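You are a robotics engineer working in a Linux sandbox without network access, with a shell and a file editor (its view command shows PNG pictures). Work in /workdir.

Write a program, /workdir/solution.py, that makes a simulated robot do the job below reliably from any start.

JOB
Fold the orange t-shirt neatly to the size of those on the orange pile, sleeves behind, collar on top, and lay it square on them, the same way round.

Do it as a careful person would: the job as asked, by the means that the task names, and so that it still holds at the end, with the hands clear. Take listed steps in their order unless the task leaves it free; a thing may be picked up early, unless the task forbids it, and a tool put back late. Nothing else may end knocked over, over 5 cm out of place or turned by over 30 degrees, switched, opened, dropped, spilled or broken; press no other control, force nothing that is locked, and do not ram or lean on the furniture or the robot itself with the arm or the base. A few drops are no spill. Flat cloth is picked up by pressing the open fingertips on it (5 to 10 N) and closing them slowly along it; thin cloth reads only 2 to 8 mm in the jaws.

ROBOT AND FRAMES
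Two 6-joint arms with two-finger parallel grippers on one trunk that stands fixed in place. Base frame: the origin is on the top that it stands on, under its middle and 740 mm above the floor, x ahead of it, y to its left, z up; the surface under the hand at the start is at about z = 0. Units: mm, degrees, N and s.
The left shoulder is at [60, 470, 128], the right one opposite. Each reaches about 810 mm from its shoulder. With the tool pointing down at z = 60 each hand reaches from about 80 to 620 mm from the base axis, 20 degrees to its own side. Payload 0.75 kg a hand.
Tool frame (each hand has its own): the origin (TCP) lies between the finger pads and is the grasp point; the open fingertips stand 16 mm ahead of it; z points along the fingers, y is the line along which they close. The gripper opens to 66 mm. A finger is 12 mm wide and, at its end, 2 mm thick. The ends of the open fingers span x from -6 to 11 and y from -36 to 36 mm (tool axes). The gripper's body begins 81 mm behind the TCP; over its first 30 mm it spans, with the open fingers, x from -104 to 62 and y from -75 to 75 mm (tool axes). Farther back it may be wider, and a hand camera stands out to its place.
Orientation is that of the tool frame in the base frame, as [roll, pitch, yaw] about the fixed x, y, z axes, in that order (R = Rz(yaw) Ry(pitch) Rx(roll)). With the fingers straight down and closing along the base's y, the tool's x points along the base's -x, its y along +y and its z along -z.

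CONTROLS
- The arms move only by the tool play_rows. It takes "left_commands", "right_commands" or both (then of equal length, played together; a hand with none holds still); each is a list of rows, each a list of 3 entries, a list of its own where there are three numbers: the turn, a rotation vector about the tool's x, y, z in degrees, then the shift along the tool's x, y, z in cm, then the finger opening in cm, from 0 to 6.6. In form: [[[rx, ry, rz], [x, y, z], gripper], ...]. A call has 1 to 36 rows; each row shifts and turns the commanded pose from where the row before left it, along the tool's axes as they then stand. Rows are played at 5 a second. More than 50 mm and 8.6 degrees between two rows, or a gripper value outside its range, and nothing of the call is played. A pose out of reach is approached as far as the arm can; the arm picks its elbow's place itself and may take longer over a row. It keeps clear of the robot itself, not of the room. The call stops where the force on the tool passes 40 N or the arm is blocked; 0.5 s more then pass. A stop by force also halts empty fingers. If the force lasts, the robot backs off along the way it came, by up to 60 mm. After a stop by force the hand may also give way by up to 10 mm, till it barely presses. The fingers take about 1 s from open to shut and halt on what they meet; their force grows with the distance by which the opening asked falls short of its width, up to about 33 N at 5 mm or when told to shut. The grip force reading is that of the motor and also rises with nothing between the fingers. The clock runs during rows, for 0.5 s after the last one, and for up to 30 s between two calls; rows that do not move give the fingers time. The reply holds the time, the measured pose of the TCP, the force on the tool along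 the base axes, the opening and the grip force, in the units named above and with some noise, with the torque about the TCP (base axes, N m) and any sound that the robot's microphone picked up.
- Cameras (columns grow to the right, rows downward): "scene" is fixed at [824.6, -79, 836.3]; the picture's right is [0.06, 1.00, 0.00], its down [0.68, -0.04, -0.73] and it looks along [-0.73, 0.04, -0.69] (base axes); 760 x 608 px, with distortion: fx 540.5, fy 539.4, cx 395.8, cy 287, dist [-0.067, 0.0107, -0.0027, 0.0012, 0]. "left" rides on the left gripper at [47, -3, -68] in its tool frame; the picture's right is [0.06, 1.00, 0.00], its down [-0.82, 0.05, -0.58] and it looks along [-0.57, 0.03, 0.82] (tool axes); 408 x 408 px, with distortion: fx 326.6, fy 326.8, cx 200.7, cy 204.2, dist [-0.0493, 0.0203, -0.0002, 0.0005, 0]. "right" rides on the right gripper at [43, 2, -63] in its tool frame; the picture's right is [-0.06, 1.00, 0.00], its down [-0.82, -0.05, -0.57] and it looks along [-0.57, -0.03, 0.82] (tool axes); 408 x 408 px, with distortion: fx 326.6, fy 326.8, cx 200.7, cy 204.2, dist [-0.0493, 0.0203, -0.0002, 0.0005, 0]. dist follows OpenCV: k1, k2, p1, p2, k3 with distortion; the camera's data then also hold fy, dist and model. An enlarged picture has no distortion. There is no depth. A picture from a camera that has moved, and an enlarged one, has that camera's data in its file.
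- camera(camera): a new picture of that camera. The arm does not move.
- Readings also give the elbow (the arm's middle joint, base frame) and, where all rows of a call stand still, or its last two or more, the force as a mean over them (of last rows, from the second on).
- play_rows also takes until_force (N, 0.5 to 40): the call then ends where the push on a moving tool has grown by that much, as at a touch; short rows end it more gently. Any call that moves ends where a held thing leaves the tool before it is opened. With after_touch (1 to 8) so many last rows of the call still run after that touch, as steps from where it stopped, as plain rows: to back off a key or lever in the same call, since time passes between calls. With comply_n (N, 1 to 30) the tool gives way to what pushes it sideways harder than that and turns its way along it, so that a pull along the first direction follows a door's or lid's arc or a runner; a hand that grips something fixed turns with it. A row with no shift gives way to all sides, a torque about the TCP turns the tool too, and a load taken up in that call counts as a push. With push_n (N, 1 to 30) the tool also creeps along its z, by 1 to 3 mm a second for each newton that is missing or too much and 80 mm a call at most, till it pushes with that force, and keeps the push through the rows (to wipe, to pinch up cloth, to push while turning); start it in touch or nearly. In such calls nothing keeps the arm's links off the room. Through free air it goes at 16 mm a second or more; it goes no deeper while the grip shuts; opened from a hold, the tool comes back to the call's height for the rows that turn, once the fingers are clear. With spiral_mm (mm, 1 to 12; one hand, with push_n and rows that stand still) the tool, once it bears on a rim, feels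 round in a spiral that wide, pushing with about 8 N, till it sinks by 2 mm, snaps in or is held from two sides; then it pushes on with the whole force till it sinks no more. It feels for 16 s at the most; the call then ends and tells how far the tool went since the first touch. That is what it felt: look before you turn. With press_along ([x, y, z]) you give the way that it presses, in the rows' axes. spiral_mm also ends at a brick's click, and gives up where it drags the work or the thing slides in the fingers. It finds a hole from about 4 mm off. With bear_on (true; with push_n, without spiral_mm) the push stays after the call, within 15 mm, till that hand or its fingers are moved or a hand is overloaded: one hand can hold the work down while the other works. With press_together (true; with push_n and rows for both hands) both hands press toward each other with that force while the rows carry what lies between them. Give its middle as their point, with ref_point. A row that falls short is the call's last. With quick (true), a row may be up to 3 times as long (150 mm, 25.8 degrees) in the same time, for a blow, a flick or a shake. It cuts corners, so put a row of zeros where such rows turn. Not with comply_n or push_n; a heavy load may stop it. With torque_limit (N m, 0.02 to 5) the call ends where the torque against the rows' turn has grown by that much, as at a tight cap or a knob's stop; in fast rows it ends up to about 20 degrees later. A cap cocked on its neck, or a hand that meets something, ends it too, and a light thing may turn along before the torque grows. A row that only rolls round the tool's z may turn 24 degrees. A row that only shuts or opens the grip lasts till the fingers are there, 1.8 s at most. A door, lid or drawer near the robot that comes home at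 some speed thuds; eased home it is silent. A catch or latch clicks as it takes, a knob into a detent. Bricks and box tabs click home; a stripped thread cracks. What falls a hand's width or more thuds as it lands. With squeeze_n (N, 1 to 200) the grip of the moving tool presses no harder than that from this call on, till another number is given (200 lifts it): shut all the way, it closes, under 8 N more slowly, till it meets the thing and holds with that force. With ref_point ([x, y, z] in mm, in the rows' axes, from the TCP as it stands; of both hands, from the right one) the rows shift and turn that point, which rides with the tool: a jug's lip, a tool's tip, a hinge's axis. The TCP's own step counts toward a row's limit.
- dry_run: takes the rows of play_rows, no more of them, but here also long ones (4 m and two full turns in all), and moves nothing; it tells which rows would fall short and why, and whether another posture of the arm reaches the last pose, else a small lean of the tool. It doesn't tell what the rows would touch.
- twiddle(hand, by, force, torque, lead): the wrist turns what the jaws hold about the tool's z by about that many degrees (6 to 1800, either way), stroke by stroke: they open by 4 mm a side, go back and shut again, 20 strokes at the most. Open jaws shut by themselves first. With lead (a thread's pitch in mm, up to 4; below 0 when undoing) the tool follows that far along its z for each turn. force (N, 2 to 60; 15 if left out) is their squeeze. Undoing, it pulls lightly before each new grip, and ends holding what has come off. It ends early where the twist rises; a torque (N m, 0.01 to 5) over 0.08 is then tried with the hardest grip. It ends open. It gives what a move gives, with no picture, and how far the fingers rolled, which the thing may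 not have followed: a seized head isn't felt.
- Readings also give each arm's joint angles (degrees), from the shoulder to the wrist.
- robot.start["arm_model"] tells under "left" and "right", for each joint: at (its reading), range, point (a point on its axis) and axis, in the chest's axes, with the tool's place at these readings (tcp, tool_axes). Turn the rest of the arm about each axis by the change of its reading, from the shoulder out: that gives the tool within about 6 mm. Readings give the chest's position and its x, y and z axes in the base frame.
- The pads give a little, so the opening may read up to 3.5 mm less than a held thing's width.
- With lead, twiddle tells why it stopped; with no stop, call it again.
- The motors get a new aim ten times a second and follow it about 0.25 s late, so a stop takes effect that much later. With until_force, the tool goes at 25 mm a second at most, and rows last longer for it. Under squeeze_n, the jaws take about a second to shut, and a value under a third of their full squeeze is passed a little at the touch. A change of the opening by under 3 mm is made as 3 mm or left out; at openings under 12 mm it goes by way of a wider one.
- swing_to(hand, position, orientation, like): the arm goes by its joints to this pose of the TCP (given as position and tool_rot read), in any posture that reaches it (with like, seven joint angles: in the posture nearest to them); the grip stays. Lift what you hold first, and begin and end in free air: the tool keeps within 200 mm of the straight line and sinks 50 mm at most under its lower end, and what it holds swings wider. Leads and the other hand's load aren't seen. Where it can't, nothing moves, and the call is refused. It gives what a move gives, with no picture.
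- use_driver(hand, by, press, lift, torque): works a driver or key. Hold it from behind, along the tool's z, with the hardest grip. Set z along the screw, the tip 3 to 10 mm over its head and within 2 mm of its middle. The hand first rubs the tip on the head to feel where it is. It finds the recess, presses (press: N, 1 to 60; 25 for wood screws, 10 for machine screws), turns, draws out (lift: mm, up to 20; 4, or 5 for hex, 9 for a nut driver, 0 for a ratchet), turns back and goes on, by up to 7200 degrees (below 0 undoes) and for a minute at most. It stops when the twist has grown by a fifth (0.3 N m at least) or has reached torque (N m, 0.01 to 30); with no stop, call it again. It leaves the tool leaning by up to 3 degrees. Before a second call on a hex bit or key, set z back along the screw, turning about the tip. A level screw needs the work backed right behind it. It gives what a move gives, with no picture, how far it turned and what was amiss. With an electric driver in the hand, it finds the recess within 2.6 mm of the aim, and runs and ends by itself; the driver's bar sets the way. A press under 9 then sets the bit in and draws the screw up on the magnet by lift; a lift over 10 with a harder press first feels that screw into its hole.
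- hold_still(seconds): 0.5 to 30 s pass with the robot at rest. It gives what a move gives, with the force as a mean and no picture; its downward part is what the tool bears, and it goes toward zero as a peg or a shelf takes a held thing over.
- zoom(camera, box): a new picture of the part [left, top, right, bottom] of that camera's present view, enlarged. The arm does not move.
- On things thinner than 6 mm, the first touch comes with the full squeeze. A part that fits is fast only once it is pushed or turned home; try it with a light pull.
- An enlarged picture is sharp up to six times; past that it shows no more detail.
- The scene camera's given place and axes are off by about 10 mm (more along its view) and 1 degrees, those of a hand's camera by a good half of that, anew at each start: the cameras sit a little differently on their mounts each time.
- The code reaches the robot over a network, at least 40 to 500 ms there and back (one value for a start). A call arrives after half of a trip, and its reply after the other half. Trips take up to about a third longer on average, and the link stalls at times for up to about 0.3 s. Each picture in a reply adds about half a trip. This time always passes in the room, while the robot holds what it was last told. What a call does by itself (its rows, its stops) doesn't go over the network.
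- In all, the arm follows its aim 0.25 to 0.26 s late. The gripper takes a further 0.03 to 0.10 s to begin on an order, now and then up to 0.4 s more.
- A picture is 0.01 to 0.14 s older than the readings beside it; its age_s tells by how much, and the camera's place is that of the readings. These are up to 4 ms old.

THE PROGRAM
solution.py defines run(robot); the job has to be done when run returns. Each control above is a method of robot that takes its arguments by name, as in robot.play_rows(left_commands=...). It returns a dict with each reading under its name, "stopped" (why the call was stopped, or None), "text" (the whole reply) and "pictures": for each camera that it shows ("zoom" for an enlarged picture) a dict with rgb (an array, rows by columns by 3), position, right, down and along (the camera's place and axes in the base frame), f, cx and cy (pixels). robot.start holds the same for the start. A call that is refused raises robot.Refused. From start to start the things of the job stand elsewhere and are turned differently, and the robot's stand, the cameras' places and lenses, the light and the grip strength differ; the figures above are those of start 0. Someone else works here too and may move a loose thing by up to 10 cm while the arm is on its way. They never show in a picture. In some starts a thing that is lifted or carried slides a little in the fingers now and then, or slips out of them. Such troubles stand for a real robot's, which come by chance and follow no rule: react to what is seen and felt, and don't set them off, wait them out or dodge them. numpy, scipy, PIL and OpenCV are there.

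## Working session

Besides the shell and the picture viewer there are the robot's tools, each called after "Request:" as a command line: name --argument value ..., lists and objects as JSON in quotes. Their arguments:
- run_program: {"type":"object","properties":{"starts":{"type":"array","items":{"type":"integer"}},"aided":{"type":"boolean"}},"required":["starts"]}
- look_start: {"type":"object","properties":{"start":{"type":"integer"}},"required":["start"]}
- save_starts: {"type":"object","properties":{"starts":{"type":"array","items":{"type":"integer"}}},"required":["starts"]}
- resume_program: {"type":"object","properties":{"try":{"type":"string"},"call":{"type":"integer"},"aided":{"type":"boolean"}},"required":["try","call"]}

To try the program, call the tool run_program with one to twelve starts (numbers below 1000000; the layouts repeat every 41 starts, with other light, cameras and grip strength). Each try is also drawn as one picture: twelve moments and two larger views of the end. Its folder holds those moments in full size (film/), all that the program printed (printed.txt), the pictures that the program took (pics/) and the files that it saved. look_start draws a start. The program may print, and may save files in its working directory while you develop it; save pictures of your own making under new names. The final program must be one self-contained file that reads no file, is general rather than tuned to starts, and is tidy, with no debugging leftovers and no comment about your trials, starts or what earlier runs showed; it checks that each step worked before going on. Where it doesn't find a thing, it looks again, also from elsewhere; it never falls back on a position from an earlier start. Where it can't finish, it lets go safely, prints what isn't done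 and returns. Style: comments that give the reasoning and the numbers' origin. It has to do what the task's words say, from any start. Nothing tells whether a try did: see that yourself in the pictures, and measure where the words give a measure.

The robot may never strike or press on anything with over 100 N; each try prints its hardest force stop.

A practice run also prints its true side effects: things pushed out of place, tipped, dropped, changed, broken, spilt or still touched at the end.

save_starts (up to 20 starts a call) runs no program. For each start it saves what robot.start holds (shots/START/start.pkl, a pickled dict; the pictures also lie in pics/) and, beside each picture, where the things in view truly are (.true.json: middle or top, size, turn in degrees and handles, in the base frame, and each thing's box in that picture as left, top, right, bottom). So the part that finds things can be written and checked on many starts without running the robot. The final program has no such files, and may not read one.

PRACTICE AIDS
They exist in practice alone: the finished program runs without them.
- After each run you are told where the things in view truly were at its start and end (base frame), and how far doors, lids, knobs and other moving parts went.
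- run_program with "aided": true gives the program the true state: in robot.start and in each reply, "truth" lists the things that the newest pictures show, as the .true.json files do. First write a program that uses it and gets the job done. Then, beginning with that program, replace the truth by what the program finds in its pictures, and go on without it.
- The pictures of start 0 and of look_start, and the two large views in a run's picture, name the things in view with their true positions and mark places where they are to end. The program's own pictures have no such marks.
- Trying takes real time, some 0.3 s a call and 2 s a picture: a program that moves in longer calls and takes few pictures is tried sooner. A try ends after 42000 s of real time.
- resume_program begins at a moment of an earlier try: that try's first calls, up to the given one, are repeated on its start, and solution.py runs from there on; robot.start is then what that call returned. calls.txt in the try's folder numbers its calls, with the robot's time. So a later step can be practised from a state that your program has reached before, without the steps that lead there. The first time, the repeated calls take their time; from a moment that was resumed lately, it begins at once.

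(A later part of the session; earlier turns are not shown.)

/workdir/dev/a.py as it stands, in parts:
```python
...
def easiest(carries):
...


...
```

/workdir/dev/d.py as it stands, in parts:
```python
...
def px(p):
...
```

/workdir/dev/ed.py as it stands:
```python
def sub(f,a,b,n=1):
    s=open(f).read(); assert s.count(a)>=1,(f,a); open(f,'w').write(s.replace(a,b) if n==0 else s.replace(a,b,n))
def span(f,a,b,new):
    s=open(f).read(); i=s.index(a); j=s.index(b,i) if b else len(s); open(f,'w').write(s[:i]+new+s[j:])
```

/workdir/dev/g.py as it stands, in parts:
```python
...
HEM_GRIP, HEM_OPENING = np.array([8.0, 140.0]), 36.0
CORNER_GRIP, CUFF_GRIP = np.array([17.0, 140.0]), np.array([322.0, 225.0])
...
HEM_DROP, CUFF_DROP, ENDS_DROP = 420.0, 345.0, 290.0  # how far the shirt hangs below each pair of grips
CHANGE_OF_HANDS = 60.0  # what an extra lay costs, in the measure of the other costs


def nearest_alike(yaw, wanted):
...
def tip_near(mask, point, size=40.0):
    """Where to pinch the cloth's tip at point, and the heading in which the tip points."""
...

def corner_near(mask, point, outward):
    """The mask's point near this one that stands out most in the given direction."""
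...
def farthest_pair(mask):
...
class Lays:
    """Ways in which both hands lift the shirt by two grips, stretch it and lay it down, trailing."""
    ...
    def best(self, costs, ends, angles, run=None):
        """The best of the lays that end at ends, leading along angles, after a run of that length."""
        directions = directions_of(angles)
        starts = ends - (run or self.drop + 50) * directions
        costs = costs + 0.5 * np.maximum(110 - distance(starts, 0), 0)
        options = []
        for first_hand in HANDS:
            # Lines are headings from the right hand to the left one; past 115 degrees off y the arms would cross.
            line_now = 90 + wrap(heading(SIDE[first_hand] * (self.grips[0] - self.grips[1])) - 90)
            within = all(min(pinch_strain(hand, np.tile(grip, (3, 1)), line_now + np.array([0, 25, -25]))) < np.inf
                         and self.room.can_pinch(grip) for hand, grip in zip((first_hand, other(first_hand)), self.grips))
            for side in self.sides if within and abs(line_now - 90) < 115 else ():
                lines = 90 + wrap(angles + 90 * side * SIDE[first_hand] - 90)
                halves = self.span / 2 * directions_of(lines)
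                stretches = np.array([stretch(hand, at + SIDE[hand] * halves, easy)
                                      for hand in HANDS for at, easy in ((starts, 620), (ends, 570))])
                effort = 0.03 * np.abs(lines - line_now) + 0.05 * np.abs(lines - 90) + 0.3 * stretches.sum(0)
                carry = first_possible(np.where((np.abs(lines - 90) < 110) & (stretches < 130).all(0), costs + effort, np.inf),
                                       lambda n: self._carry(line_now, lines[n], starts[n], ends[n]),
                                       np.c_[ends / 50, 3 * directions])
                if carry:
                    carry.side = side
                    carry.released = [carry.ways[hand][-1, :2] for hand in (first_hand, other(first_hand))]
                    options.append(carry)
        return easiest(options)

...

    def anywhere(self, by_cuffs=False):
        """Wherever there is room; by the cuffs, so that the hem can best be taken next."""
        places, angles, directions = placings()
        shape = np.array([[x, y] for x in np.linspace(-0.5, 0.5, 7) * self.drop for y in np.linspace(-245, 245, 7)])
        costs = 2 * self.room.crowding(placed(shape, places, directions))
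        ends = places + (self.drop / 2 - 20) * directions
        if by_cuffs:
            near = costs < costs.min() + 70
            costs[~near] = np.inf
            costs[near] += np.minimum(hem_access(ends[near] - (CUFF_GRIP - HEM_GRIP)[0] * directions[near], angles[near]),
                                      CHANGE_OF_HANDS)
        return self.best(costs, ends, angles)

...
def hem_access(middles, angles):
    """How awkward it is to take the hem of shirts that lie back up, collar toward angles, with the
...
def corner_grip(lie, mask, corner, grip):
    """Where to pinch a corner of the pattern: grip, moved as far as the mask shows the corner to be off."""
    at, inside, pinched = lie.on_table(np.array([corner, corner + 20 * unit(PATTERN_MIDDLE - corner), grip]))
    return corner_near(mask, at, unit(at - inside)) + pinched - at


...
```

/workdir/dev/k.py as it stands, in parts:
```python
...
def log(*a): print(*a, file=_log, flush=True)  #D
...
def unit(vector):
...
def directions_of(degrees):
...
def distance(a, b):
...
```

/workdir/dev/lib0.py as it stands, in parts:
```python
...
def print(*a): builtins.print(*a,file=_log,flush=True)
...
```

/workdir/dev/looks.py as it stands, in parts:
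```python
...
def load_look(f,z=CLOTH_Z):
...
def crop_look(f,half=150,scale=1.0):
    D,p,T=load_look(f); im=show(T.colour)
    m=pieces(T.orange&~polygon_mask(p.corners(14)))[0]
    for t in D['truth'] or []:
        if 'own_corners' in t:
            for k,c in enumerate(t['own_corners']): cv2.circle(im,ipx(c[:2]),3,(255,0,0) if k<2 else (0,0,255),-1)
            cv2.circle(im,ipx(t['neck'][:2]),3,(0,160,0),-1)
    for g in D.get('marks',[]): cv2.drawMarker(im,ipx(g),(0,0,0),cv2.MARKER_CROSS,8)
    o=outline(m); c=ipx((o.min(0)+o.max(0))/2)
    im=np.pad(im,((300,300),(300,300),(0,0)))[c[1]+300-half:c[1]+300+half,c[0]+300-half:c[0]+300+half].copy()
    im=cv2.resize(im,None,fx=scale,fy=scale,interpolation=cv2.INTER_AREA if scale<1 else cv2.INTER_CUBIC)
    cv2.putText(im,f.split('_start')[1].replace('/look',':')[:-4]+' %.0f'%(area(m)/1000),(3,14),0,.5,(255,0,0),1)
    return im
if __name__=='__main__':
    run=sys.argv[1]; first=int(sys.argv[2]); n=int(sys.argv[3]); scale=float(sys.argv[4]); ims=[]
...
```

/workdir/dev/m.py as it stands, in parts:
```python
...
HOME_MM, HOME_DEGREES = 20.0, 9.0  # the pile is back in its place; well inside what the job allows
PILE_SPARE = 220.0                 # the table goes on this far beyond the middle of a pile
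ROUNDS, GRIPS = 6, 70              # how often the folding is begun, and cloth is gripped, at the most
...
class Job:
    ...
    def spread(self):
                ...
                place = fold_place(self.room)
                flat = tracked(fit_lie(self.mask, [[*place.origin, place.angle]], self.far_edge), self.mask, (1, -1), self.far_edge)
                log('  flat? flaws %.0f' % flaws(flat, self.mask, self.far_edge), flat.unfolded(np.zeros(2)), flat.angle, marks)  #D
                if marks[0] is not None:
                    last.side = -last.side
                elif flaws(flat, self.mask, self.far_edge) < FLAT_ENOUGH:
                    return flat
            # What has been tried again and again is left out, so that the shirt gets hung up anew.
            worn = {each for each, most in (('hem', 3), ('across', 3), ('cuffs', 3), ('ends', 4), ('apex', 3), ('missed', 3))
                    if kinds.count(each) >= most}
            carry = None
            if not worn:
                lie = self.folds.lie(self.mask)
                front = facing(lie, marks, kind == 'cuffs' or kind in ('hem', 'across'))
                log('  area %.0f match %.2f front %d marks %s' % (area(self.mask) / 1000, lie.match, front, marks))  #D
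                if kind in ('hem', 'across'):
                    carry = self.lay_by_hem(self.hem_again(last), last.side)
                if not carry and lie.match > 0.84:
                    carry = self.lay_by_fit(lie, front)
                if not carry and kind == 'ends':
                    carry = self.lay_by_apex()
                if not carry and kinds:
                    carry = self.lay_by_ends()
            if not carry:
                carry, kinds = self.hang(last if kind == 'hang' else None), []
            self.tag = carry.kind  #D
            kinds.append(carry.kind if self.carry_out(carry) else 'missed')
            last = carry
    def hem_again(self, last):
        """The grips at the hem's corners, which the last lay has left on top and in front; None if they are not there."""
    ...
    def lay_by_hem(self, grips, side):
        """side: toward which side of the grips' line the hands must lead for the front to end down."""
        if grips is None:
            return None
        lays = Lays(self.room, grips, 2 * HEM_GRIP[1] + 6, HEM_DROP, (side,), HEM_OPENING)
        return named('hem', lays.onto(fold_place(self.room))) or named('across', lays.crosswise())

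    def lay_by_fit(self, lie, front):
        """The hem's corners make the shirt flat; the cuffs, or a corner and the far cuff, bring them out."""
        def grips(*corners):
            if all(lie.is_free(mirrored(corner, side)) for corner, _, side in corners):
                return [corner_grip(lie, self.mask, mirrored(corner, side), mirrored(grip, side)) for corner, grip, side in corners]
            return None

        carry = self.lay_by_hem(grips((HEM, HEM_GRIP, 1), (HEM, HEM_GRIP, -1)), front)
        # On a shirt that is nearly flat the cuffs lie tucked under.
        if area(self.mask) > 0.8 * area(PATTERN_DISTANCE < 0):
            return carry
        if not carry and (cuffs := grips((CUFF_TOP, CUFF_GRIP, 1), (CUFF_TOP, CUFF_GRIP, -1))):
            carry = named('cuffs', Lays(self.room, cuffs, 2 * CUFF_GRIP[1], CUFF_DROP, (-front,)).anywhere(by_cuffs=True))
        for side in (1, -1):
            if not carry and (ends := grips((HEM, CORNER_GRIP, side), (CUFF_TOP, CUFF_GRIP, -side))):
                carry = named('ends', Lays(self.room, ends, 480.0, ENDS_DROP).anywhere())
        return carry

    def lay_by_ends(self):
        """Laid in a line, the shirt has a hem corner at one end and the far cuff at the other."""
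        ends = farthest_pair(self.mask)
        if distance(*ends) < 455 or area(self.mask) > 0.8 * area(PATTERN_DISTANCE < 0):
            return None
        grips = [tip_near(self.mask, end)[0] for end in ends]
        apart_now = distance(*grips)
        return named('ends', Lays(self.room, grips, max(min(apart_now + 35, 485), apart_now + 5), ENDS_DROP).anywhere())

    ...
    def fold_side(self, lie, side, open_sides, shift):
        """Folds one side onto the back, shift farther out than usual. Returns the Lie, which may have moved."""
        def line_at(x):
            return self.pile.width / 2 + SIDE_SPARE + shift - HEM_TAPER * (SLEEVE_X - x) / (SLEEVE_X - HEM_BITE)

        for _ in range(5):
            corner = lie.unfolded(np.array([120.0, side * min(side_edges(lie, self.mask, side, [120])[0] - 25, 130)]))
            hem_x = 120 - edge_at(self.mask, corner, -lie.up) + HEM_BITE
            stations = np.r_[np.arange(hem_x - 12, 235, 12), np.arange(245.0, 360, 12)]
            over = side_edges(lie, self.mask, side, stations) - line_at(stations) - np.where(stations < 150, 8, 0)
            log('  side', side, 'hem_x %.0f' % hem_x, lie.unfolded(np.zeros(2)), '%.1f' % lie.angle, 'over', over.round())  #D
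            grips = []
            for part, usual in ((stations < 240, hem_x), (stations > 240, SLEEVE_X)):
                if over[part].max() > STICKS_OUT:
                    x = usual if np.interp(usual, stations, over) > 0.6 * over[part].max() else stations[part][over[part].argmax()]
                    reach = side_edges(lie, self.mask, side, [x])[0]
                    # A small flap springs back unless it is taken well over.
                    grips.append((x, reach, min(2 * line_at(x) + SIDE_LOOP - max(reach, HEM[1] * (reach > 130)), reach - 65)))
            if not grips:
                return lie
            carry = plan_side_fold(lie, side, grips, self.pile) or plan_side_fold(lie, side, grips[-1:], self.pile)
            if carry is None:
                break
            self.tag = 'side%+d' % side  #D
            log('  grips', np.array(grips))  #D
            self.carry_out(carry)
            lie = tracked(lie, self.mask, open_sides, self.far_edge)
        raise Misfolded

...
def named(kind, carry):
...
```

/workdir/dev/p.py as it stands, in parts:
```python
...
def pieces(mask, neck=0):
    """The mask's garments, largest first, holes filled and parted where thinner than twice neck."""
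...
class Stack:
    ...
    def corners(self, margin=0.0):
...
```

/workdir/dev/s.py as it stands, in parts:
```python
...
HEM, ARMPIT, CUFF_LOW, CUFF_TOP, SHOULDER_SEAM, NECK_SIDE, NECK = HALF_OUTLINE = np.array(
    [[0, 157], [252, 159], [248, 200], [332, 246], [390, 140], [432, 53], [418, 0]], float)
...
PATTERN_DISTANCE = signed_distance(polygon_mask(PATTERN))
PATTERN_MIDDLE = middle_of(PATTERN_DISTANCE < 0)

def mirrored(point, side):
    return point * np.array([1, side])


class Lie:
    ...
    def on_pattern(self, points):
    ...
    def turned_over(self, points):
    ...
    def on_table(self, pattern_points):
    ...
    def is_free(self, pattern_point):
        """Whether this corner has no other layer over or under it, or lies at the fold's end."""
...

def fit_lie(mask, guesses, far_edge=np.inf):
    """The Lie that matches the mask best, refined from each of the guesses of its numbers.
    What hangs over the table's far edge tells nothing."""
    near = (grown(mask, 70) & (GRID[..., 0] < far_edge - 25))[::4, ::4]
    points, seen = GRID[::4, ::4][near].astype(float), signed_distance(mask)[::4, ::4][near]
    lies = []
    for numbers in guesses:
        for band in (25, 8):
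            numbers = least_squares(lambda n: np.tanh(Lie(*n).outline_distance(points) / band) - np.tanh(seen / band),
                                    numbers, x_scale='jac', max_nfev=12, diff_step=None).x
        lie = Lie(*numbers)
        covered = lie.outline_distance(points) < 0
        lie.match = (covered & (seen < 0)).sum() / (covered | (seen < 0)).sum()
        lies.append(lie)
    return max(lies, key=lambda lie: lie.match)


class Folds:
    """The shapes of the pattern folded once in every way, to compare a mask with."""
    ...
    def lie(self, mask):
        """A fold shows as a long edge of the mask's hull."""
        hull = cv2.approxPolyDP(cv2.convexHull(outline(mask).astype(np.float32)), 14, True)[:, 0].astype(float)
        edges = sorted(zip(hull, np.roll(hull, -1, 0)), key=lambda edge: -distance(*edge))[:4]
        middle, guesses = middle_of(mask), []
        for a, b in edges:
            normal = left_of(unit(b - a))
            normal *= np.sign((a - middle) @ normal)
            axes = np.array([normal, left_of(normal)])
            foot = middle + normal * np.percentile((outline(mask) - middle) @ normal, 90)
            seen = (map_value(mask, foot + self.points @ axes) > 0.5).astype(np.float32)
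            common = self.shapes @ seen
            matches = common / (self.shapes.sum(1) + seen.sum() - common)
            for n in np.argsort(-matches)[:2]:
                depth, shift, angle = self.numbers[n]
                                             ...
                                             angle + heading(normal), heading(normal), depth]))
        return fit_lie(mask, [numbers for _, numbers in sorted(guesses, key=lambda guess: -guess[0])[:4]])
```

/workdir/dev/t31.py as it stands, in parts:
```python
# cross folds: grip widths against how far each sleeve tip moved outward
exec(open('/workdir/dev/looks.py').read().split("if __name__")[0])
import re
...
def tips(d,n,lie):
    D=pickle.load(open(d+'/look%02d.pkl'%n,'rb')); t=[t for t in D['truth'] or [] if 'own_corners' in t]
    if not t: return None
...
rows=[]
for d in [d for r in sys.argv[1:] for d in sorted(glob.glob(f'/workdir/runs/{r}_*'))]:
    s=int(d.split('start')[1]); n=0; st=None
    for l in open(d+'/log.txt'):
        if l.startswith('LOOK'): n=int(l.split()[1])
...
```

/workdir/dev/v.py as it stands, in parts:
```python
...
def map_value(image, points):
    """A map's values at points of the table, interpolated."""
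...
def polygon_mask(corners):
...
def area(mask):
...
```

View /tmp/a.png

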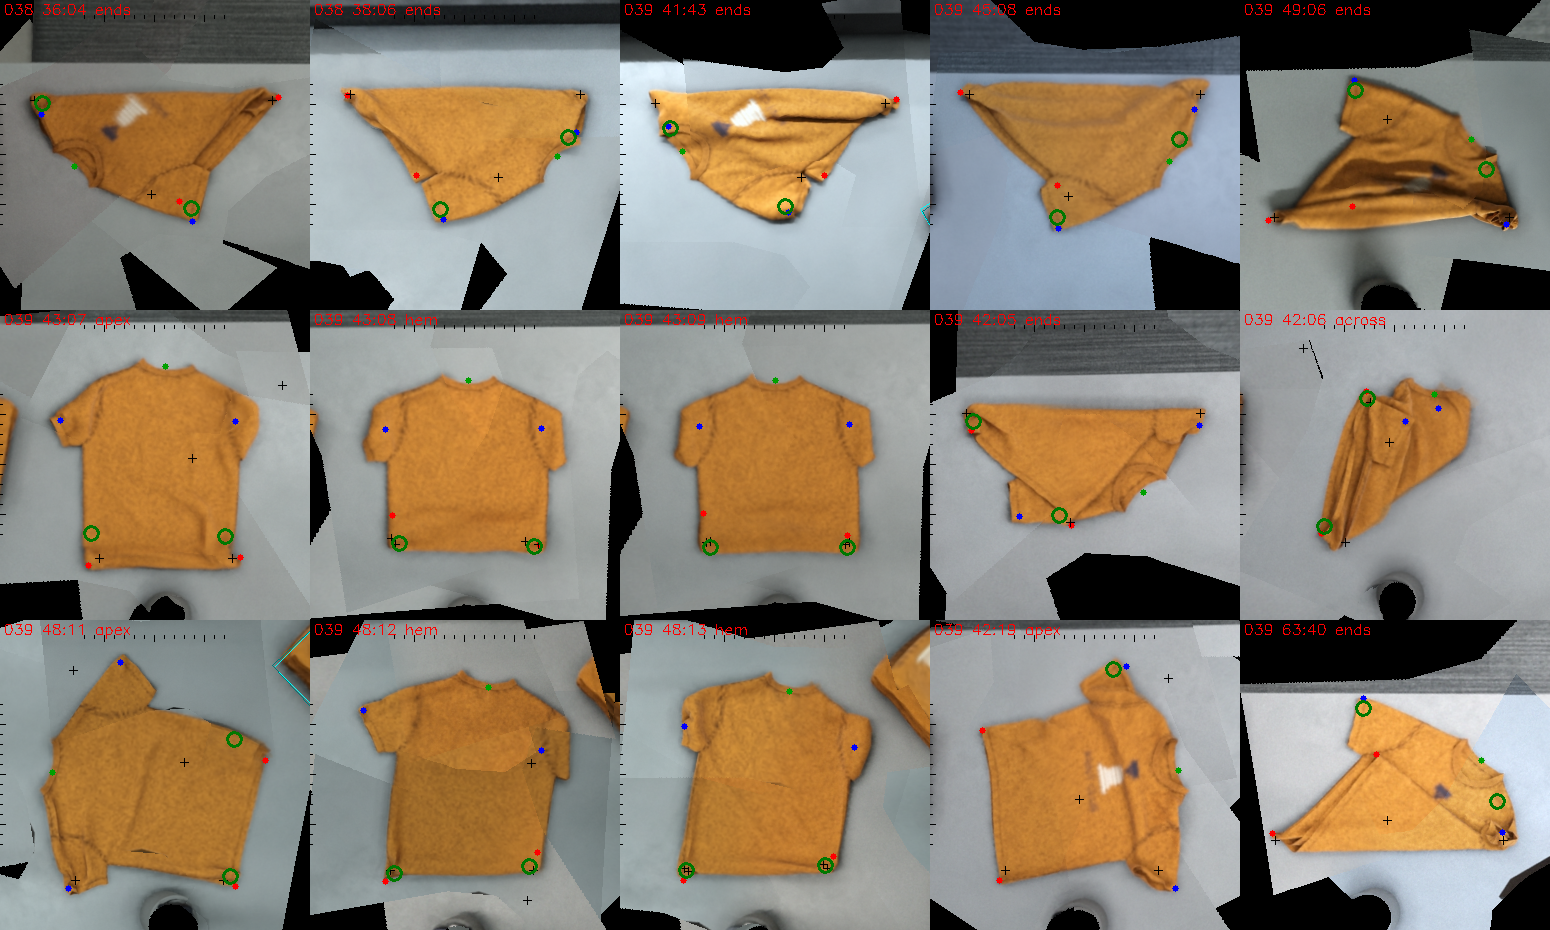

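```bash
cd /workdir/dev; mkdir -p old/v039; python - <<'E'
from ed import *
# --- spreading
sub('s.py','''        return fit_lie(mask, [numbers for _, numbers in sorted(guesses, key=lambda guess: -guess[0])[:4]])''',
'''        folded = fit_lie(mask, [numbers for _, numbers in sorted(guesses, key=lambda guess: -guess[0])[:4]])
        # A fold that explains next to nothing is not there.
        flat = fit_lie(mask, [[*folded.origin, folded.angle]])
        return flat if flat.match > folded.match - 0.04 else folded''')
sub('s.py','''

def fit_lie(''','''
    def span(self, grips):
        """How far two grips can be drawn apart, if each takes every layer that lies there."""
        held = []
        for grip in grips:
            layers = self.on_pattern(np.array([grip, self.turned_over(grip)]))
            outside = map_value(PATTERN_DISTANCE, layers)
            held.append(layers[outside < max(outside.min(), 0) + 8])
        return max(distance(held[0][:, None], held[1]).min(), distance(*grips))


def fit_lie(''')
sub('g.py','''    """Where to pinch a corner of the pattern: grip, moved as far as the mask shows the corner to be off."""
    at, inside, pinched = lie.on_table(np.array([corner, corner + 20 * unit(PATTERN_MIDDLE - corner), grip]))
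    return corner_near(mask, at, unit(at - inside)) + pinched - at
''','''    """Where to pinch a corner of the pattern: grip, moved as far as the mask shows the corner to be off;
    and how far that is."""
    at, inside, pinched = lie.on_table(np.array([corner, corner + 20 * unit(PATTERN_MIDDLE - corner), grip]))
    seen = corner_near(mask, at, unit(at - inside))
    return seen + pinched - at, distance(seen, at)
''')
sub('g.py','''        costs = costs + 0.5 * np.maximum(110 - distance(starts, 0), 0)
''','''        # The hanging cloth must not sweep over the pole.
        ahead, aside = -(starts * directions).sum(1), np.abs(np.cross(starts, directions))
        costs = costs + 0.8 * np.maximum(np.minimum.reduce([ahead + 90, 170 - aside, distance(starts, ends) - ahead]), 0)
''')
sub('g.py','np.abs(np.cross(starts, directions))','np.abs((starts * directions_of(angles + 90)).sum(1))')
E
cat > t35.py <<'E'
# hem grips by fit against the true corners
exec(open('/workdir/dev/looks.py').read().split("if __name__")[0])
from multiprocessing import Pool
F=Folds()
def one(d):
    out=[]; L=open(d+'/log.txt').read().split('\n'); n=0
    for i,l in enumerate(L):
        if l.startswith('LOOK'): n=int(l.split()[1]); tag=l.split()[2]
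        if l.startswith('  area') and float(l.split()[3])>0.84 and tag not in('hem','across','pile'):
            nx=next((x.split()[1] for x in L[i:] if x.startswith('CARRY')),'-')
            D,p,T=load_look(d+'/look%02d.pkl'%n); m=pieces(T.orange&~polygon_mask(p.corners(14)))[0]
            t=[t for t in D['truth'] or [] if 'own_corners' in t]
            if not t: continue
            c=np.array(t[0]['own_corners'])[:2,:2]; lie=F.lie(m)
            g=[corner_grip(lie,m,mirrored(HEM,s),mirrored(HEM_GRIP,s)) for s in (1,-1)]
            k=[corner_grip(lie,m,mirrored(CUFF_TOP,s),mirrored(CUFF_GRIP,s)) for s in (1,-1)]
            out.append('%s:%-2d %-6s->%-6s a%3.0f m%.2f %s hem free %d%d off %3.0f %3.0f true %3.0f %3.0f | cuffs free %d%d off %3.0f %3.0f span %3.0f'%(d[-11:].replace('_start',' '),n,tag,nx,area(m)/1e3,lie.match,'flat' if lie.fold_at>4000 else 'fold',*[lie.is_free(mirrored(HEM,s)) for s in (1,-1)],*[x[1] for x in g],*[distance(c,x[0]).min() for x in g],*[lie.is_free(mirrored(CUFF_TOP,s)) for s in (1,-1)],*[x[1] for x in k],lie.span([x[0] for x in k])))
    return out
R=sum(Pool(2).map(one,[d for r in sys.argv[1:] for d in sorted(glob.glob(f'/workdir/runs/{r}_*'))],1),[])
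print('\n'.join(sorted(R,key=lambda r:r.split('->')[1][:6])))
E
time OMP_NUM_THREADS=1 python t35.py 038 039
```

```text
039 47:47 ends  ->-      a 89 m0.95 fold hem free 01 off  76   3 true  84  18 | cuffs free 11 off  22   6 span 439
039 71:48 ends  ->-      a 84 m0.90 fold hem free 11 off  13  14 true  25  21 | cuffs free 01 off  46  35 span 257
038 14:10 cuffs ->across a 96 m0.90 fold hem free 11 off  10  11 true  25   4 | cuffs free 11 off  12  20 span 421
038 14:19 cuffs ->across a102 m0.93 fold hem free 11 off  16   5 true  24  23 | cuffs free 11 off   9  22 span 435
038 14:32 cuffs ->across a109 m0.95 fold hem free 11 off   4  12 true  24  19 | cuffs free 11 off  12  17 span 438
038 26:15 cuffs ->across a114 m0.92 fold hem free 11 off   8   8 true  20  23 | cuffs free 11 off  46  67 span 354
038 26:25 cuffs ->across a112 m0.97 fold hem free 11 off  10   9 true  22  24 | cuffs free 11 off  16   8 span 448
038 31:17 ends  ->across a 81 m0.92 fold hem free 11 off  23   3 true  21  17 | cuffs free 10 off   8  29 span 309
038 32:35 cuffs ->across a108 m0.97 fold hem free 11 off  13  14 true  17  24 | cuffs free 11 off  12  15 span 446
038 33:11 cuffs ->across a108 m0.96 fold hem free 11 off   2  12 true  14  28 | cuffs free 11 off  20  18 span 448
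038 33:20 cuffs ->across a110 m0.95 fold hem free 11 off  14   6 true  15  27 | cuffs free 11 off   3   9 span 444
038 33:29 cuffs ->across a109 m0.95 fold hem free 11 off   3   7 true  22  24 | cuffs free 11 off  15   3 span 436
038 34:11 cuffs ->across a105 m0.95 fold hem free 11 off   5   9 true  26  14 | cuffs free 11 off  16  15 span 444
038 36:8  cuffs ->across a113 m0.95 fold hem free 11 off   2   7 true  15  24 | cuffs free 11 off  10  14 span 436
038 38:18 cuffs ->across a106 m0.96 fold hem free 11 off  41   3 true  28  19 | cuffs free 11 off  10  24 span 431
038 39:8  cuffs ->across a110 m0.94 fold hem free 11 off   7   6 true  21  19 | cuffs free 11 off  21  16 span 452
038 39:16 cuffs ->across a116 m0.94 fold hem free 11 off  11  10 true  14  21 | cuffs free 11 off   2   0 span 450
039 41:11 cuffs ->across a109 m0.96 fold hem free 11 off   1   7 true  21  17 | cuffs free 11 off  11  12 span 448
039 41:20 cuffs ->across a116 m0.95 fold hem free 11 off   6   7 true  19  18 | cuffs free 11 off   5  16 span 442
039 41:50 cuffs ->across a109 m0.95 fold hem free 11 off  11  15 true  22  22 | cuffs free 11 off   2  18 span 436
039 42:5  ends  ->across a 78 m0.89 fold hem free 11 off  17  34 true  30  17 | cuffs free 11 off  41  15 span 407
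039 43:14 cuffs ->across a110 m0.93 fold hem free 11 off   5   7 true  23  25 | cuffs free 11 off  16  23 span 438
039 47:11 ends  ->across a107 m0.95 fold hem free 11 off  25  24 true  10  29 | cuffs free 11 off   6   8 span 464
039 47:38 cuffs ->across a117 m0.94 fold hem free 11 off   1   6 true   0  28 | cuffs free 11 off   7   9 span 450
039 55:25 cuffs ->across a108 m0.94 fold hem free 11 off  11   8 true  23  24 | cuffs free 11 off  16  16 span 426
039 55:40 cuffs ->across a104 m0.95 fold hem free 11 off   3  12 true  27  17 | cuffs free 11 off  15  19 span 454
039 63:12 ends  ->across a101 m0.92 fold hem free 11 off  14  21 true  26  11 | cuffs free 11 off  26   6 span 464
039 63:26 cuffs ->across a107 m0.95 fold hem free 11 off   6   5 true  21  14 | cuffs free 11 off   6   6 span 438
039 71:27 apex  ->across a 96 m0.86 fold hem free 11 off   6  26 true  13  23 | cuffs free 11 off  33 147 span 347
038 14:9  ends  ->cuffs  a 80 m0.89 fold hem free 10 off   6  54 true  11 139 | cuffs free 11 off  14  42 span 390
038 14:18 ends  ->cuffs  a 91 m0.92 fold hem free 10 off   6  96 true   6 113 | cuffs free 11 off   2  11 span 420
038 14:31 ends  ->cuffs  a 78 m0.89 fold hem free 11 off  13  17 true  28  13 | cuffs free 11 off  17  19 span 250
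038 23:9  ends  ->cuffs  a 97 m0.94 fold hem free 10 off  11 109 true  10 144 | cuffs free 11 off   2  49 span 382
038 26:14 ends  ->cuffs  a 79 m0.90 fold hem free 10 off   7  27 true  19  46 | cuffs free 11 off  11  28 span 317
038 26:24 ends  ->cuffs  a 93 m0.94 fold hem free 01 off  84  19 true 107  13 | cuffs free 11 off  10  24 span 423
038 28:4  ends  ->cuffs  a110 m0.96 fold hem free 01 off 130  15 true 141  16 | cuffs free 11 off  11   6 span 454
038 29:4  ends  ->cuffs  a 95 m0.91 fold hem free 10 off   8 112 true  27 135 | cuffs free 11 off   5  72 span 356
038 32:34 ends  ->cuffs  a106 m0.95 fold hem free 01 off 115  35 true 155  22 | cuffs free 11 off  14   3 span 443
038 33:10 ends  ->cuffs  a106 m0.96 fold hem free 01 off 138   2 true 212  18 | cuffs free 11 off   5   7 span 450
038 33:19 ends  ->cuffs  a 88 m0.90 fold hem free 01 off  96  24 true 110  19 | cuffs free 11 off  40  10 span 437
038 33:28 ends  ->cuffs  a 74 m0.85 fold hem free 10 off  20  42 true  29  37 | cuffs free 11 off  36  61 span 314
038 34:10 ends  ->cuffs  a 88 m0.89 fold hem free 10 off  27  86 true  15  83 | cuffs free 11 off   7  32 span 443
038 36:4  ends  ->cuffs  a 77 m0.89 fold hem free 01 off  39   8 true  42  19 | cuffs free 11 off  60   7 span 366
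038 36:7  ends  ->cuffs  a 98 m0.95 fold hem free 01 off 113  10 true 100  24 | cuffs free 11 off  19   1 span 453
038 38:6  ends  ->cuffs  a 83 m0.94 fold hem free 01 off  32   9 true  82  22 | cuffs free 11 off  29  17 span 293
038 38:14 ends  ->cuffs  a 79 m0.93 fold hem free 10 off   1  22 true  20  16 | cuffs free 11 off  11   9 span 325
038 38:17 ends  ->cuffs  a 80 m0.87 fold hem free 01 off  70   4 true  83  15 | cuffs free 11 off  24   2 span 420
038 39:7  ends  ->cuffs  a101 m0.96 fold hem free 01 off 100   5 true 121  14 | cuffs free 11 off  12   2 span 445
038 39:15 ends  ->cuffs  a104 m0.95 fold hem free 10 off  19 129 true  15 108 | cuffs free 11 off   3  12 span 454
039 41:10 ends  ->cuffs  a 96 m0.96 fold hem free 01 off 111   6 true 132  23 | cuffs free 11 off  14   7 span 431
039 41:19 ends  ->cuffs  a 91 m0.96 fold hem free 01 off  92   7 true 296  20 | cuffs free 11 off  19   4 span 416
039 41:43 ends  ->cuffs  a 78 m0.89 fold hem free 10 off   9  30 true  12  88 | cuffs free 11 off  28  33 span 277
039 41:49 ends  ->cuffs  a 89 m0.92 fold hem free 01 off  80  30 true  80  26 | cuffs free 11 off  19  15 span 440
039 42:21 ends  ->cuffs  a103 m0.93 fold hem free 01 off 107  11 true 122  15 | cuffs free 11 off  58   3 span 388
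039 43:13 ends  ->cuffs  a 99 m0.95 fold hem free 01 off 119  26 true 143  16 | cuffs free 11 off  15   2 span 452
039 44:4  ends  ->cuffs  a 97 m0.94 fold hem free 01 off 115  24 true 114  23 | cuffs free 11 off  13  11 span 425
039 45:8  ends  ->cuffs  a 87 m0.93 fold hem free 01 off  65  17 true  71  20 | cuffs free 11 off  56   7 span 290
039 45:11 ends  ->cuffs  a 94 m0.91 fold hem free 01 off  94  23 true  88  20 | cuffs free 11 off  10   7 span 442
039 46:8  ends  ->cuffs  a 96 m0.92 fold hem free 10 off  23  82 true  13 137 | cuffs free 11 off   5  15 span 394
039 47:20 ends  ->cuffs  a 95 m0.97 fold hem free 01 off 107   7 true 113  11 | cuffs free 11 off  30   5 span 443
039 47:28 ends  ->cuffs  a 91 m0.93 fold hem free 01 off  97   8 true 199   2 | cuffs free 11 off  16   9 span 449
039 47:37 ends  ->cuffs  a 99 m0.95 fold hem free 01 off 119   8 true  99  18 | cuffs free 11 off  11   4 span 452
039 48:16 ends  ->cuffs  a103 m0.96 fold hem free 10 off  23 119 true   1 140 | cuffs free 11 off   5   4 span 451
039 49:6  ends  ->cuffs  a 85 m0.91 fold hem free 10 off  21  80 true  24 236 | cuffs free 11 off   3  79 span 305
039 55:9  ends  ->cuffs  a101 m0.94 fold hem free 01 off 129  12 true 103  28 | cuffs free 11 off  17   6 span 447
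039 55:10 cuffs ->cuffs  a 93 m0.86 fold hem free 11 off  45  48 true   9  11 | cuffs free 11 off  50  32 span 454
039 55:24 ends  ->cuffs  a 89 m0.93 fold hem free 10 off  36 101 true  40  96 | cuffs free 11 off   4  30 span 387
039 55:39 ends  ->cuffs  a101 m0.92 fold hem free 01 off 120  33 true 170  29 | cuffs free 11 off  15   8 span 452
039 63:7  ends  ->cuffs  a104 m0.96 fold hem free 01 off 126  28 true 150   9 | cuffs free 11 off  18   1 span 436
039 63:8  cuffs ->cuffs  a101 m0.87 fold hem free 11 off  41  48 true  16  21 | cuffs free 11 off  26  31 span 456
039 63:25 ends  ->cuffs  a 92 m0.95 fold hem free 10 off   6  92 true  16 104 | cuffs free 11 off   4  19 span 395
039 63:34 ends  ->cuffs  a 91 m0.97 fold hem free 01 off  92   5 true  89  21 | cuffs free 11 off  18   8 span 386
039 63:36 ends  ->cuffs  a 86 m0.93 fold hem free 01 off  74   5 true  79  21 | cuffs free 11 off  48   3 span 406
039 63:37 cuffs ->cuffs  a103 m0.86 fold hem free 11 off  67  38 true  12  22 | cuffs free 11 off  14  38 span 420
039 63:40 ends  ->cuffs  a 89 m0.95 fold hem free 10 off  20  86 true  20 100 | cuffs free 11 off   4  55 span 326
039 71:21 ends  ->cuffs  a 90 m0.92 fold hem free 10 off  14 103 true  20 104 | cuffs free 11 off   6  29 span 415
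039 71:22 cuffs ->cuffs  a 95 m0.90 fold hem free 11 off  37   9 true  20  20 | cuffs free 11 off  31  30 span 425
039 71:23 cuffs ->cuffs  a 91 m0.87 fold hem free 11 off  41   3 true  21  21 | cuffs free 11 off  45  22 span 450
039 71:39 cuffs ->cuffs  a 94 m0.87 fold hem free 11 off  44  35 true  10  20 | cuffs free 11 off  40  68 span 405
039 71:40 cuffs ->cuffs  a 89 m0.87 fold hem free 11 off  43  22 true  10  17 | cuffs free 11 off  25  32 span 435
038 14:5  ends  ->ends   a 87 m0.94 fold hem free 01 off  81   9 true  81   7 | cuffs free 11 off  18   6 span 413
038 14:13 ends  ->ends   a 86 m0.97 fold hem free 01 off  25   7 true  45  20 | cuffs free 11 off   8   5 span 296
039 42:17 side-1->ends   a 77 m0.87 fold hem free 11 off  28  24 true  59  60 | cuffs free 01 off  93  85 span   6
039 47:36 ends  ->ends   a 82 m0.93 fold hem free 11 off  11  18 true  24  20 | cuffs free 01 off  30  22 span 293
038 14:6  ends  ->hang   a 90 m0.94 fold hem free 01 off  87   7 true 100  17 | cuffs free 11 off  12   5 span 420
039 41:29 apex  ->hang   a130 m0.93 fold hem free 10 off  22 106 true  11 182 | cuffs free 11 off   2  10 span 439
039 41:47 apex  ->hang   a126 m0.91 fold hem free 01 off 118  29 true  51  17 | cuffs free 11 off  67  11 span 392
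039 42:19 apex  ->hang   a129 m0.93 fold hem free 01 off  58  54 true 101  61 | cuffs free 11 off  19  14 span 435
039 55:21 side+1->hang   a 75 m0.88 fold hem free 01 off  19  58 true  81  82 | cuffs free 01 off  60  59 span   8
039 55:33 side-1->hang   a 82 m0.87 fold hem free 11 off  51  29 true  32  33 | cuffs free 01 off  79  64 span   9
038 23:10 cuffs ->hem    a112 m0.96 fold hem free 11 off   5   5 true  23  17 | cuffs free 11 off  26   9 span 454
038 28:5  cuffs ->hem    a113 m0.96 fold hem free 11 off   6   8 true  22  22 | cuffs free 11 off   9  17 span 448
038 29:5  cuffs ->hem    a117 m0.93 fold hem free 11 off  13   5 true  21  26 | cuffs free 11 off  12  52 span 381
038 36:16 ends  ->hem    a107 m0.96 fold hem free 11 off   8   6 true  14  23 | cuffs free 11 off   4  15 span 448
039 41:31 ends  ->hem    a 88 m0.93 fold hem free 11 off  15  16 true   9  15 | cuffs free 11 off  51  16 span 256
039 42:10 ends  ->hem    a107 m0.95 fold hem free 11 off  33   8 true  13  25 | cuffs free 11 off  16   5 span 438
039 42:22 cuffs ->hem    a111 m0.95 fold hem free 11 off  10  12 true   8  28 | cuffs free 11 off  15  14 span 456
039 43:7  apex  ->hem    a129 m0.92 fold hem free 11 off  50  48 true  64  51 | cuffs free 11 off  26  57 span 373
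039 44:5  cuffs ->hem    a114 m0.94 fold hem free 11 off   5   1 true  14  14 | cuffs free 11 off   9  14 span 428
039 45:12 cuffs ->hem    a106 m0.95 fold hem free 11 off   7   5 true  22  23 | cuffs free 11 off  19  25 span 436
039 46:9  cuffs ->hem    a133 m0.95 fold hem free 11 off  21  11 true  14  18 | cuffs free 11 off  16  12 span 430
039 47:21 cuffs ->hem    a117 m0.95 fold hem free 11 off  10   3 true  19  18 | cuffs free 11 off   6   5 span 456
039 47:29 cuffs ->hem    a114 m0.96 fold hem free 11 off   4   6 true  23  17 | cuffs free 11 off   5  10 span 439
039 48:11 apex  ->hem    a140 m0.95 flat hem free 11 off   9  28 true  22  10 | cuffs free 11 off  11   3 span 448
039 48:17 cuffs ->hem    a109 m0.95 fold hem free 11 off   3  10 true  21  28 | cuffs free 11 off  18   6 span 444
039 49:9  ends  ->hem    a 83 m0.94 fold hem free 11 off   3  14 true  23  12 | cuffs free 01 off  18  15 span 300
039 55:14 ends  ->hem    a107 m0.96 fold hem free 11 off   4   3 true  27  18 | cuffs free 11 off   8   9 span 452
039 63:45 ends  ->hem    a 73 m0.85 fold hem free 11 off  27   9 true  13  20 | cuffs free 01 off  13  38 span 280
039 71:11 apex  ->hem    a127 m0.86 flat hem free 11 off  45  26 true  27   2 | cuffs free 11 off  34  15 span 433
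real	0m40.644s
user	1m6.990s
sys	0m5.063s
```

```bash
cd /workdir/dev; python - <<'E'
from ed import *
sub('s.py','''        # A fold that explains next to nothing is not there.
        flat = fit_lie(mask, [[*folded.origin, folded.angle]])
        return flat if flat.match > folded.match - 0.04 else folded''','''        # On a shirt that is nearly flat, a fold would only be made up to explain the tucked sleeves.
        return fit_lie(mask, [[*middle, folded.angle]]) if nearly_flat(mask) else folded''')
sub('s.py','''def mirrored(point, side):''','''def nearly_flat(mask):
    return area(mask) > 0.8 * area(PATTERN_DISTANCE < 0)


def mirrored(point, side):''')
sub('m.py','area(self.mask) > 0.8 * area(PATTERN_DISTANCE < 0)','nearly_flat(self.mask)',0)
E
OMP_NUM_THREADS=1 python t35.py 034 038 039 | grep " flat "; python -c "
exec(open('/workdir/dev/d.py').read()); print(area(PATTERN_DISTANCE<0))"
```

```text
039 41:29 apex  ->hang   a130 m0.87 flat hem free 11 off  24  73 true  11  44 | cuffs free 11 off   6  10 span 439
039 41:47 apex  ->hang   a126 m0.86 flat hem free 11 off  92  29 true  12  17 | cuffs free 11 off  39  17 span 400
039 42:19 apex  ->hang   a129 m0.87 flat hem free 11 off  39  11 true  15  16 | cuffs free 11 off  12   4 span 435
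039 43:7  apex  ->hem    a129 m0.87 flat hem free 11 off  21  18 true  21  21 | cuffs free 11 off  31  52 span 373
039 46:9  cuffs ->hem    a133 m0.90 flat hem free 11 off  27  19 true  14  18 | cuffs free 11 off  10  12 span 428
039 48:11 apex  ->hem    a140 m0.95 flat hem free 11 off   9  28 true  22  10 | cuffs free 11 off  11   3 span 448
039 71:11 apex  ->hem    a127 m0.86 flat hem free 11 off  45  26 true  27   2 | cuffs free 11 off  34  15 span 433
146972.0
```

```bash
cd /workdir/dev; for d in ../runs/03[89]_*; do echo $(basename $d) $(grep "^CARRY cuffs" $d/log.txt | awk '{printf "%d ", $3*30}'); done | column -c 200; python - <<'E'
from ed import *
span('m.py','    def lay_by_fit(self','    def lay_by_ends(self','''    def corner_grips(self, lie, corners, within=np.inf):
        """The grips at two corners of the pattern, each given as (corner, grip, side); None unless both
        lie free and are seen within so many mm of their places."""
        found = [corner_grip(lie, self.mask, mirrored(corner, side), mirrored(grip, side)) for corner, grip, side in corners]
        free = all(lie.is_free(mirrored(corner, side)) for corner, _, side in corners)
        return [grip for grip, _ in found] if free and all(off < within for _, off in found) else None

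    def lay_by_cuffs(self, lie, front):
        """Hung by its cuffs, the shirt lets its hem's corners fall free."""
        cuffs = self.corner_grips(lie, [(CUFF_TOP, CUFF_GRIP, 1), (CUFF_TOP, CUFF_GRIP, -1)])
        if cuffs is None:
            return None
        # Where a cuff is folded back onto its shoulder, the end of that fold is the better grip.
        ends = [tip_near(self.mask, end)[0] for end in farthest_pair(self.mask)]
        choices = [[cuff] + [end for end in ends if distance(end, cuff) < 130] for cuff in cuffs]
        cuffs = max(product(*choices), key=lambda pair: min(lie.span(pair), 400))
        span = min(lie.span(cuffs), 2 * CUFF_GRIP[1]) - 4
        carry = named('cuffs', Lays(self.room, cuffs, span, CUFF_DROP, (-front,)).anywhere(hem_turn=0))
        if carry and carry.strain < CROWDED:
            return carry
        # Front up is the second choice, since the next lay then leaves the hem's very edge turned over.
        return easiest([carry, named('front', Lays(self.room, cuffs, span, CUFF_DROP, (front,)).anywhere(hem_turn=180))])

    def lay_by_diagonal(self, lie):
        """A hem corner and the far cuff bring the other cuff out."""
        for side in () if nearly_flat(self.mask) else (1, -1):
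            ends = self.corner_grips(lie, [(HEM, CORNER_GRIP, side), (CUFF_TOP, CUFF_GRIP, -side)])
            if carry := ends and Lays(self.room, ends, 480.0, ENDS_DROP).anywhere():
                return named('ends', carry)
        return None

''')
sub('m.py','''                if kind in ('hem', 'across'):
                    carry = self.lay_by_hem(self.hem_again(last), last.side)
                if not carry and lie.match > 0.84:
                    carry = self.lay_by_fit(lie, front)
''','''                # What two lays by the hem have not smoothed is a fold in the hem itself.
                by_hem = kinds[-2:] != ['hem', 'hem']
                if by_hem and kind in ('hem', 'across'):
                    carry = self.lay_by_hem(self.hem_again(last), last.side)
                if not carry and lie.match > 0.84:
                    corners = by_hem and self.corner_grips(lie, [(HEM, HEM_GRIP, 1), (HEM, HEM_GRIP, -1)], within=60)
                    carry = self.lay_by_hem(corners, front) or self.lay_by_cuffs(lie, front) or self.lay_by_diagonal(lie)
''')
sub('m.py','''        if grips is None:
            return None
        lays = Lays''','''        if not grips:
            return None
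        lays = Lays''')
sub('m.py','''(('hem', 3), ('across', 3), ('cuffs', 3), ('ends', 4), ('apex', 3), ('missed', 3))
                    if kinds.count(each) >= most}''','''WORN.items() if kinds.count(each) >= most}''')
sub('m.py','''PILE_SPARE = 220.0 ''','''WORN = {'hem': 4, 'across': 3, 'cuffs': 3, 'front': 2, 'ends': 4, 'apex': 3, 'missed': 3}  # lays of a kind in vain
PILE_SPARE = 220.0 ''')
sub('m.py',"kind == 'cuffs' or kind in ('hem', 'across'))","kind in ('cuffs', 'hem', 'across'))")
sub('g.py','''    def anywhere(self, by_cuffs=False):
        """Wherever there is room; by the cuffs, so that the hem can best be taken next."""''','''    def anywhere(self, hem_turn=None):
        """Wherever there is room. For a lay by the cuffs, hem_turn (0 back up, 180 front up)
        has it go so that the hem can best be taken next."""''')
sub('g.py','''        if by_cuffs:
            near = costs < costs.min() + 70
            costs[~near] = np.inf
            costs[near] += np.minimum(hem_access(ends[near] - (CUFF_GRIP - HEM_GRIP)[0] * directions[near], angles[near]),
                                      CHANGE_OF_HANDS)''','''        if hem_turn is not None:
            near = costs < costs.min() + 70
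            costs[~near] = np.inf
            hems = ends[near] - (CUFF_GRIP - HEM_GRIP)[0] * directions[near]
            costs[near] += np.minimum(hem_access(hems, angles[near] + hem_turn), CHANGE_OF_HANDS) + hem_turn / 180 * CHANGE_OF_HANDS''')
sub('g.py','''CHANGE_OF_HANDS = 60.0  # what an extra lay costs, in the measure of the other costs
''','''CHANGE_OF_HANDS = 60.0  # what an extra lay costs, in the measure of the other costs
CROWDED = 3.0           # the strain of a lay with room and one change of hands stays below this
''')
E
time OMP_NUM_THREADS=1 MODS='k.py v.py c.py y.py p.py s.py a.py g.py f.py u.py w.py m.py' python t10.py 039_start55:9,24,39 039_start63:7,25,34,40 039_start71:21,38 039_start49:6 039_start41:29,47,43,10 039_start42:19,21 039_start45:8,11 038_start38:6 038_start14:9,18 038_start36:4 039_start47:20 039_start44:4
```

```text
bash: column: command not found

real	0m25.704s
user	0m47.484s
sys	0m0.614s
```

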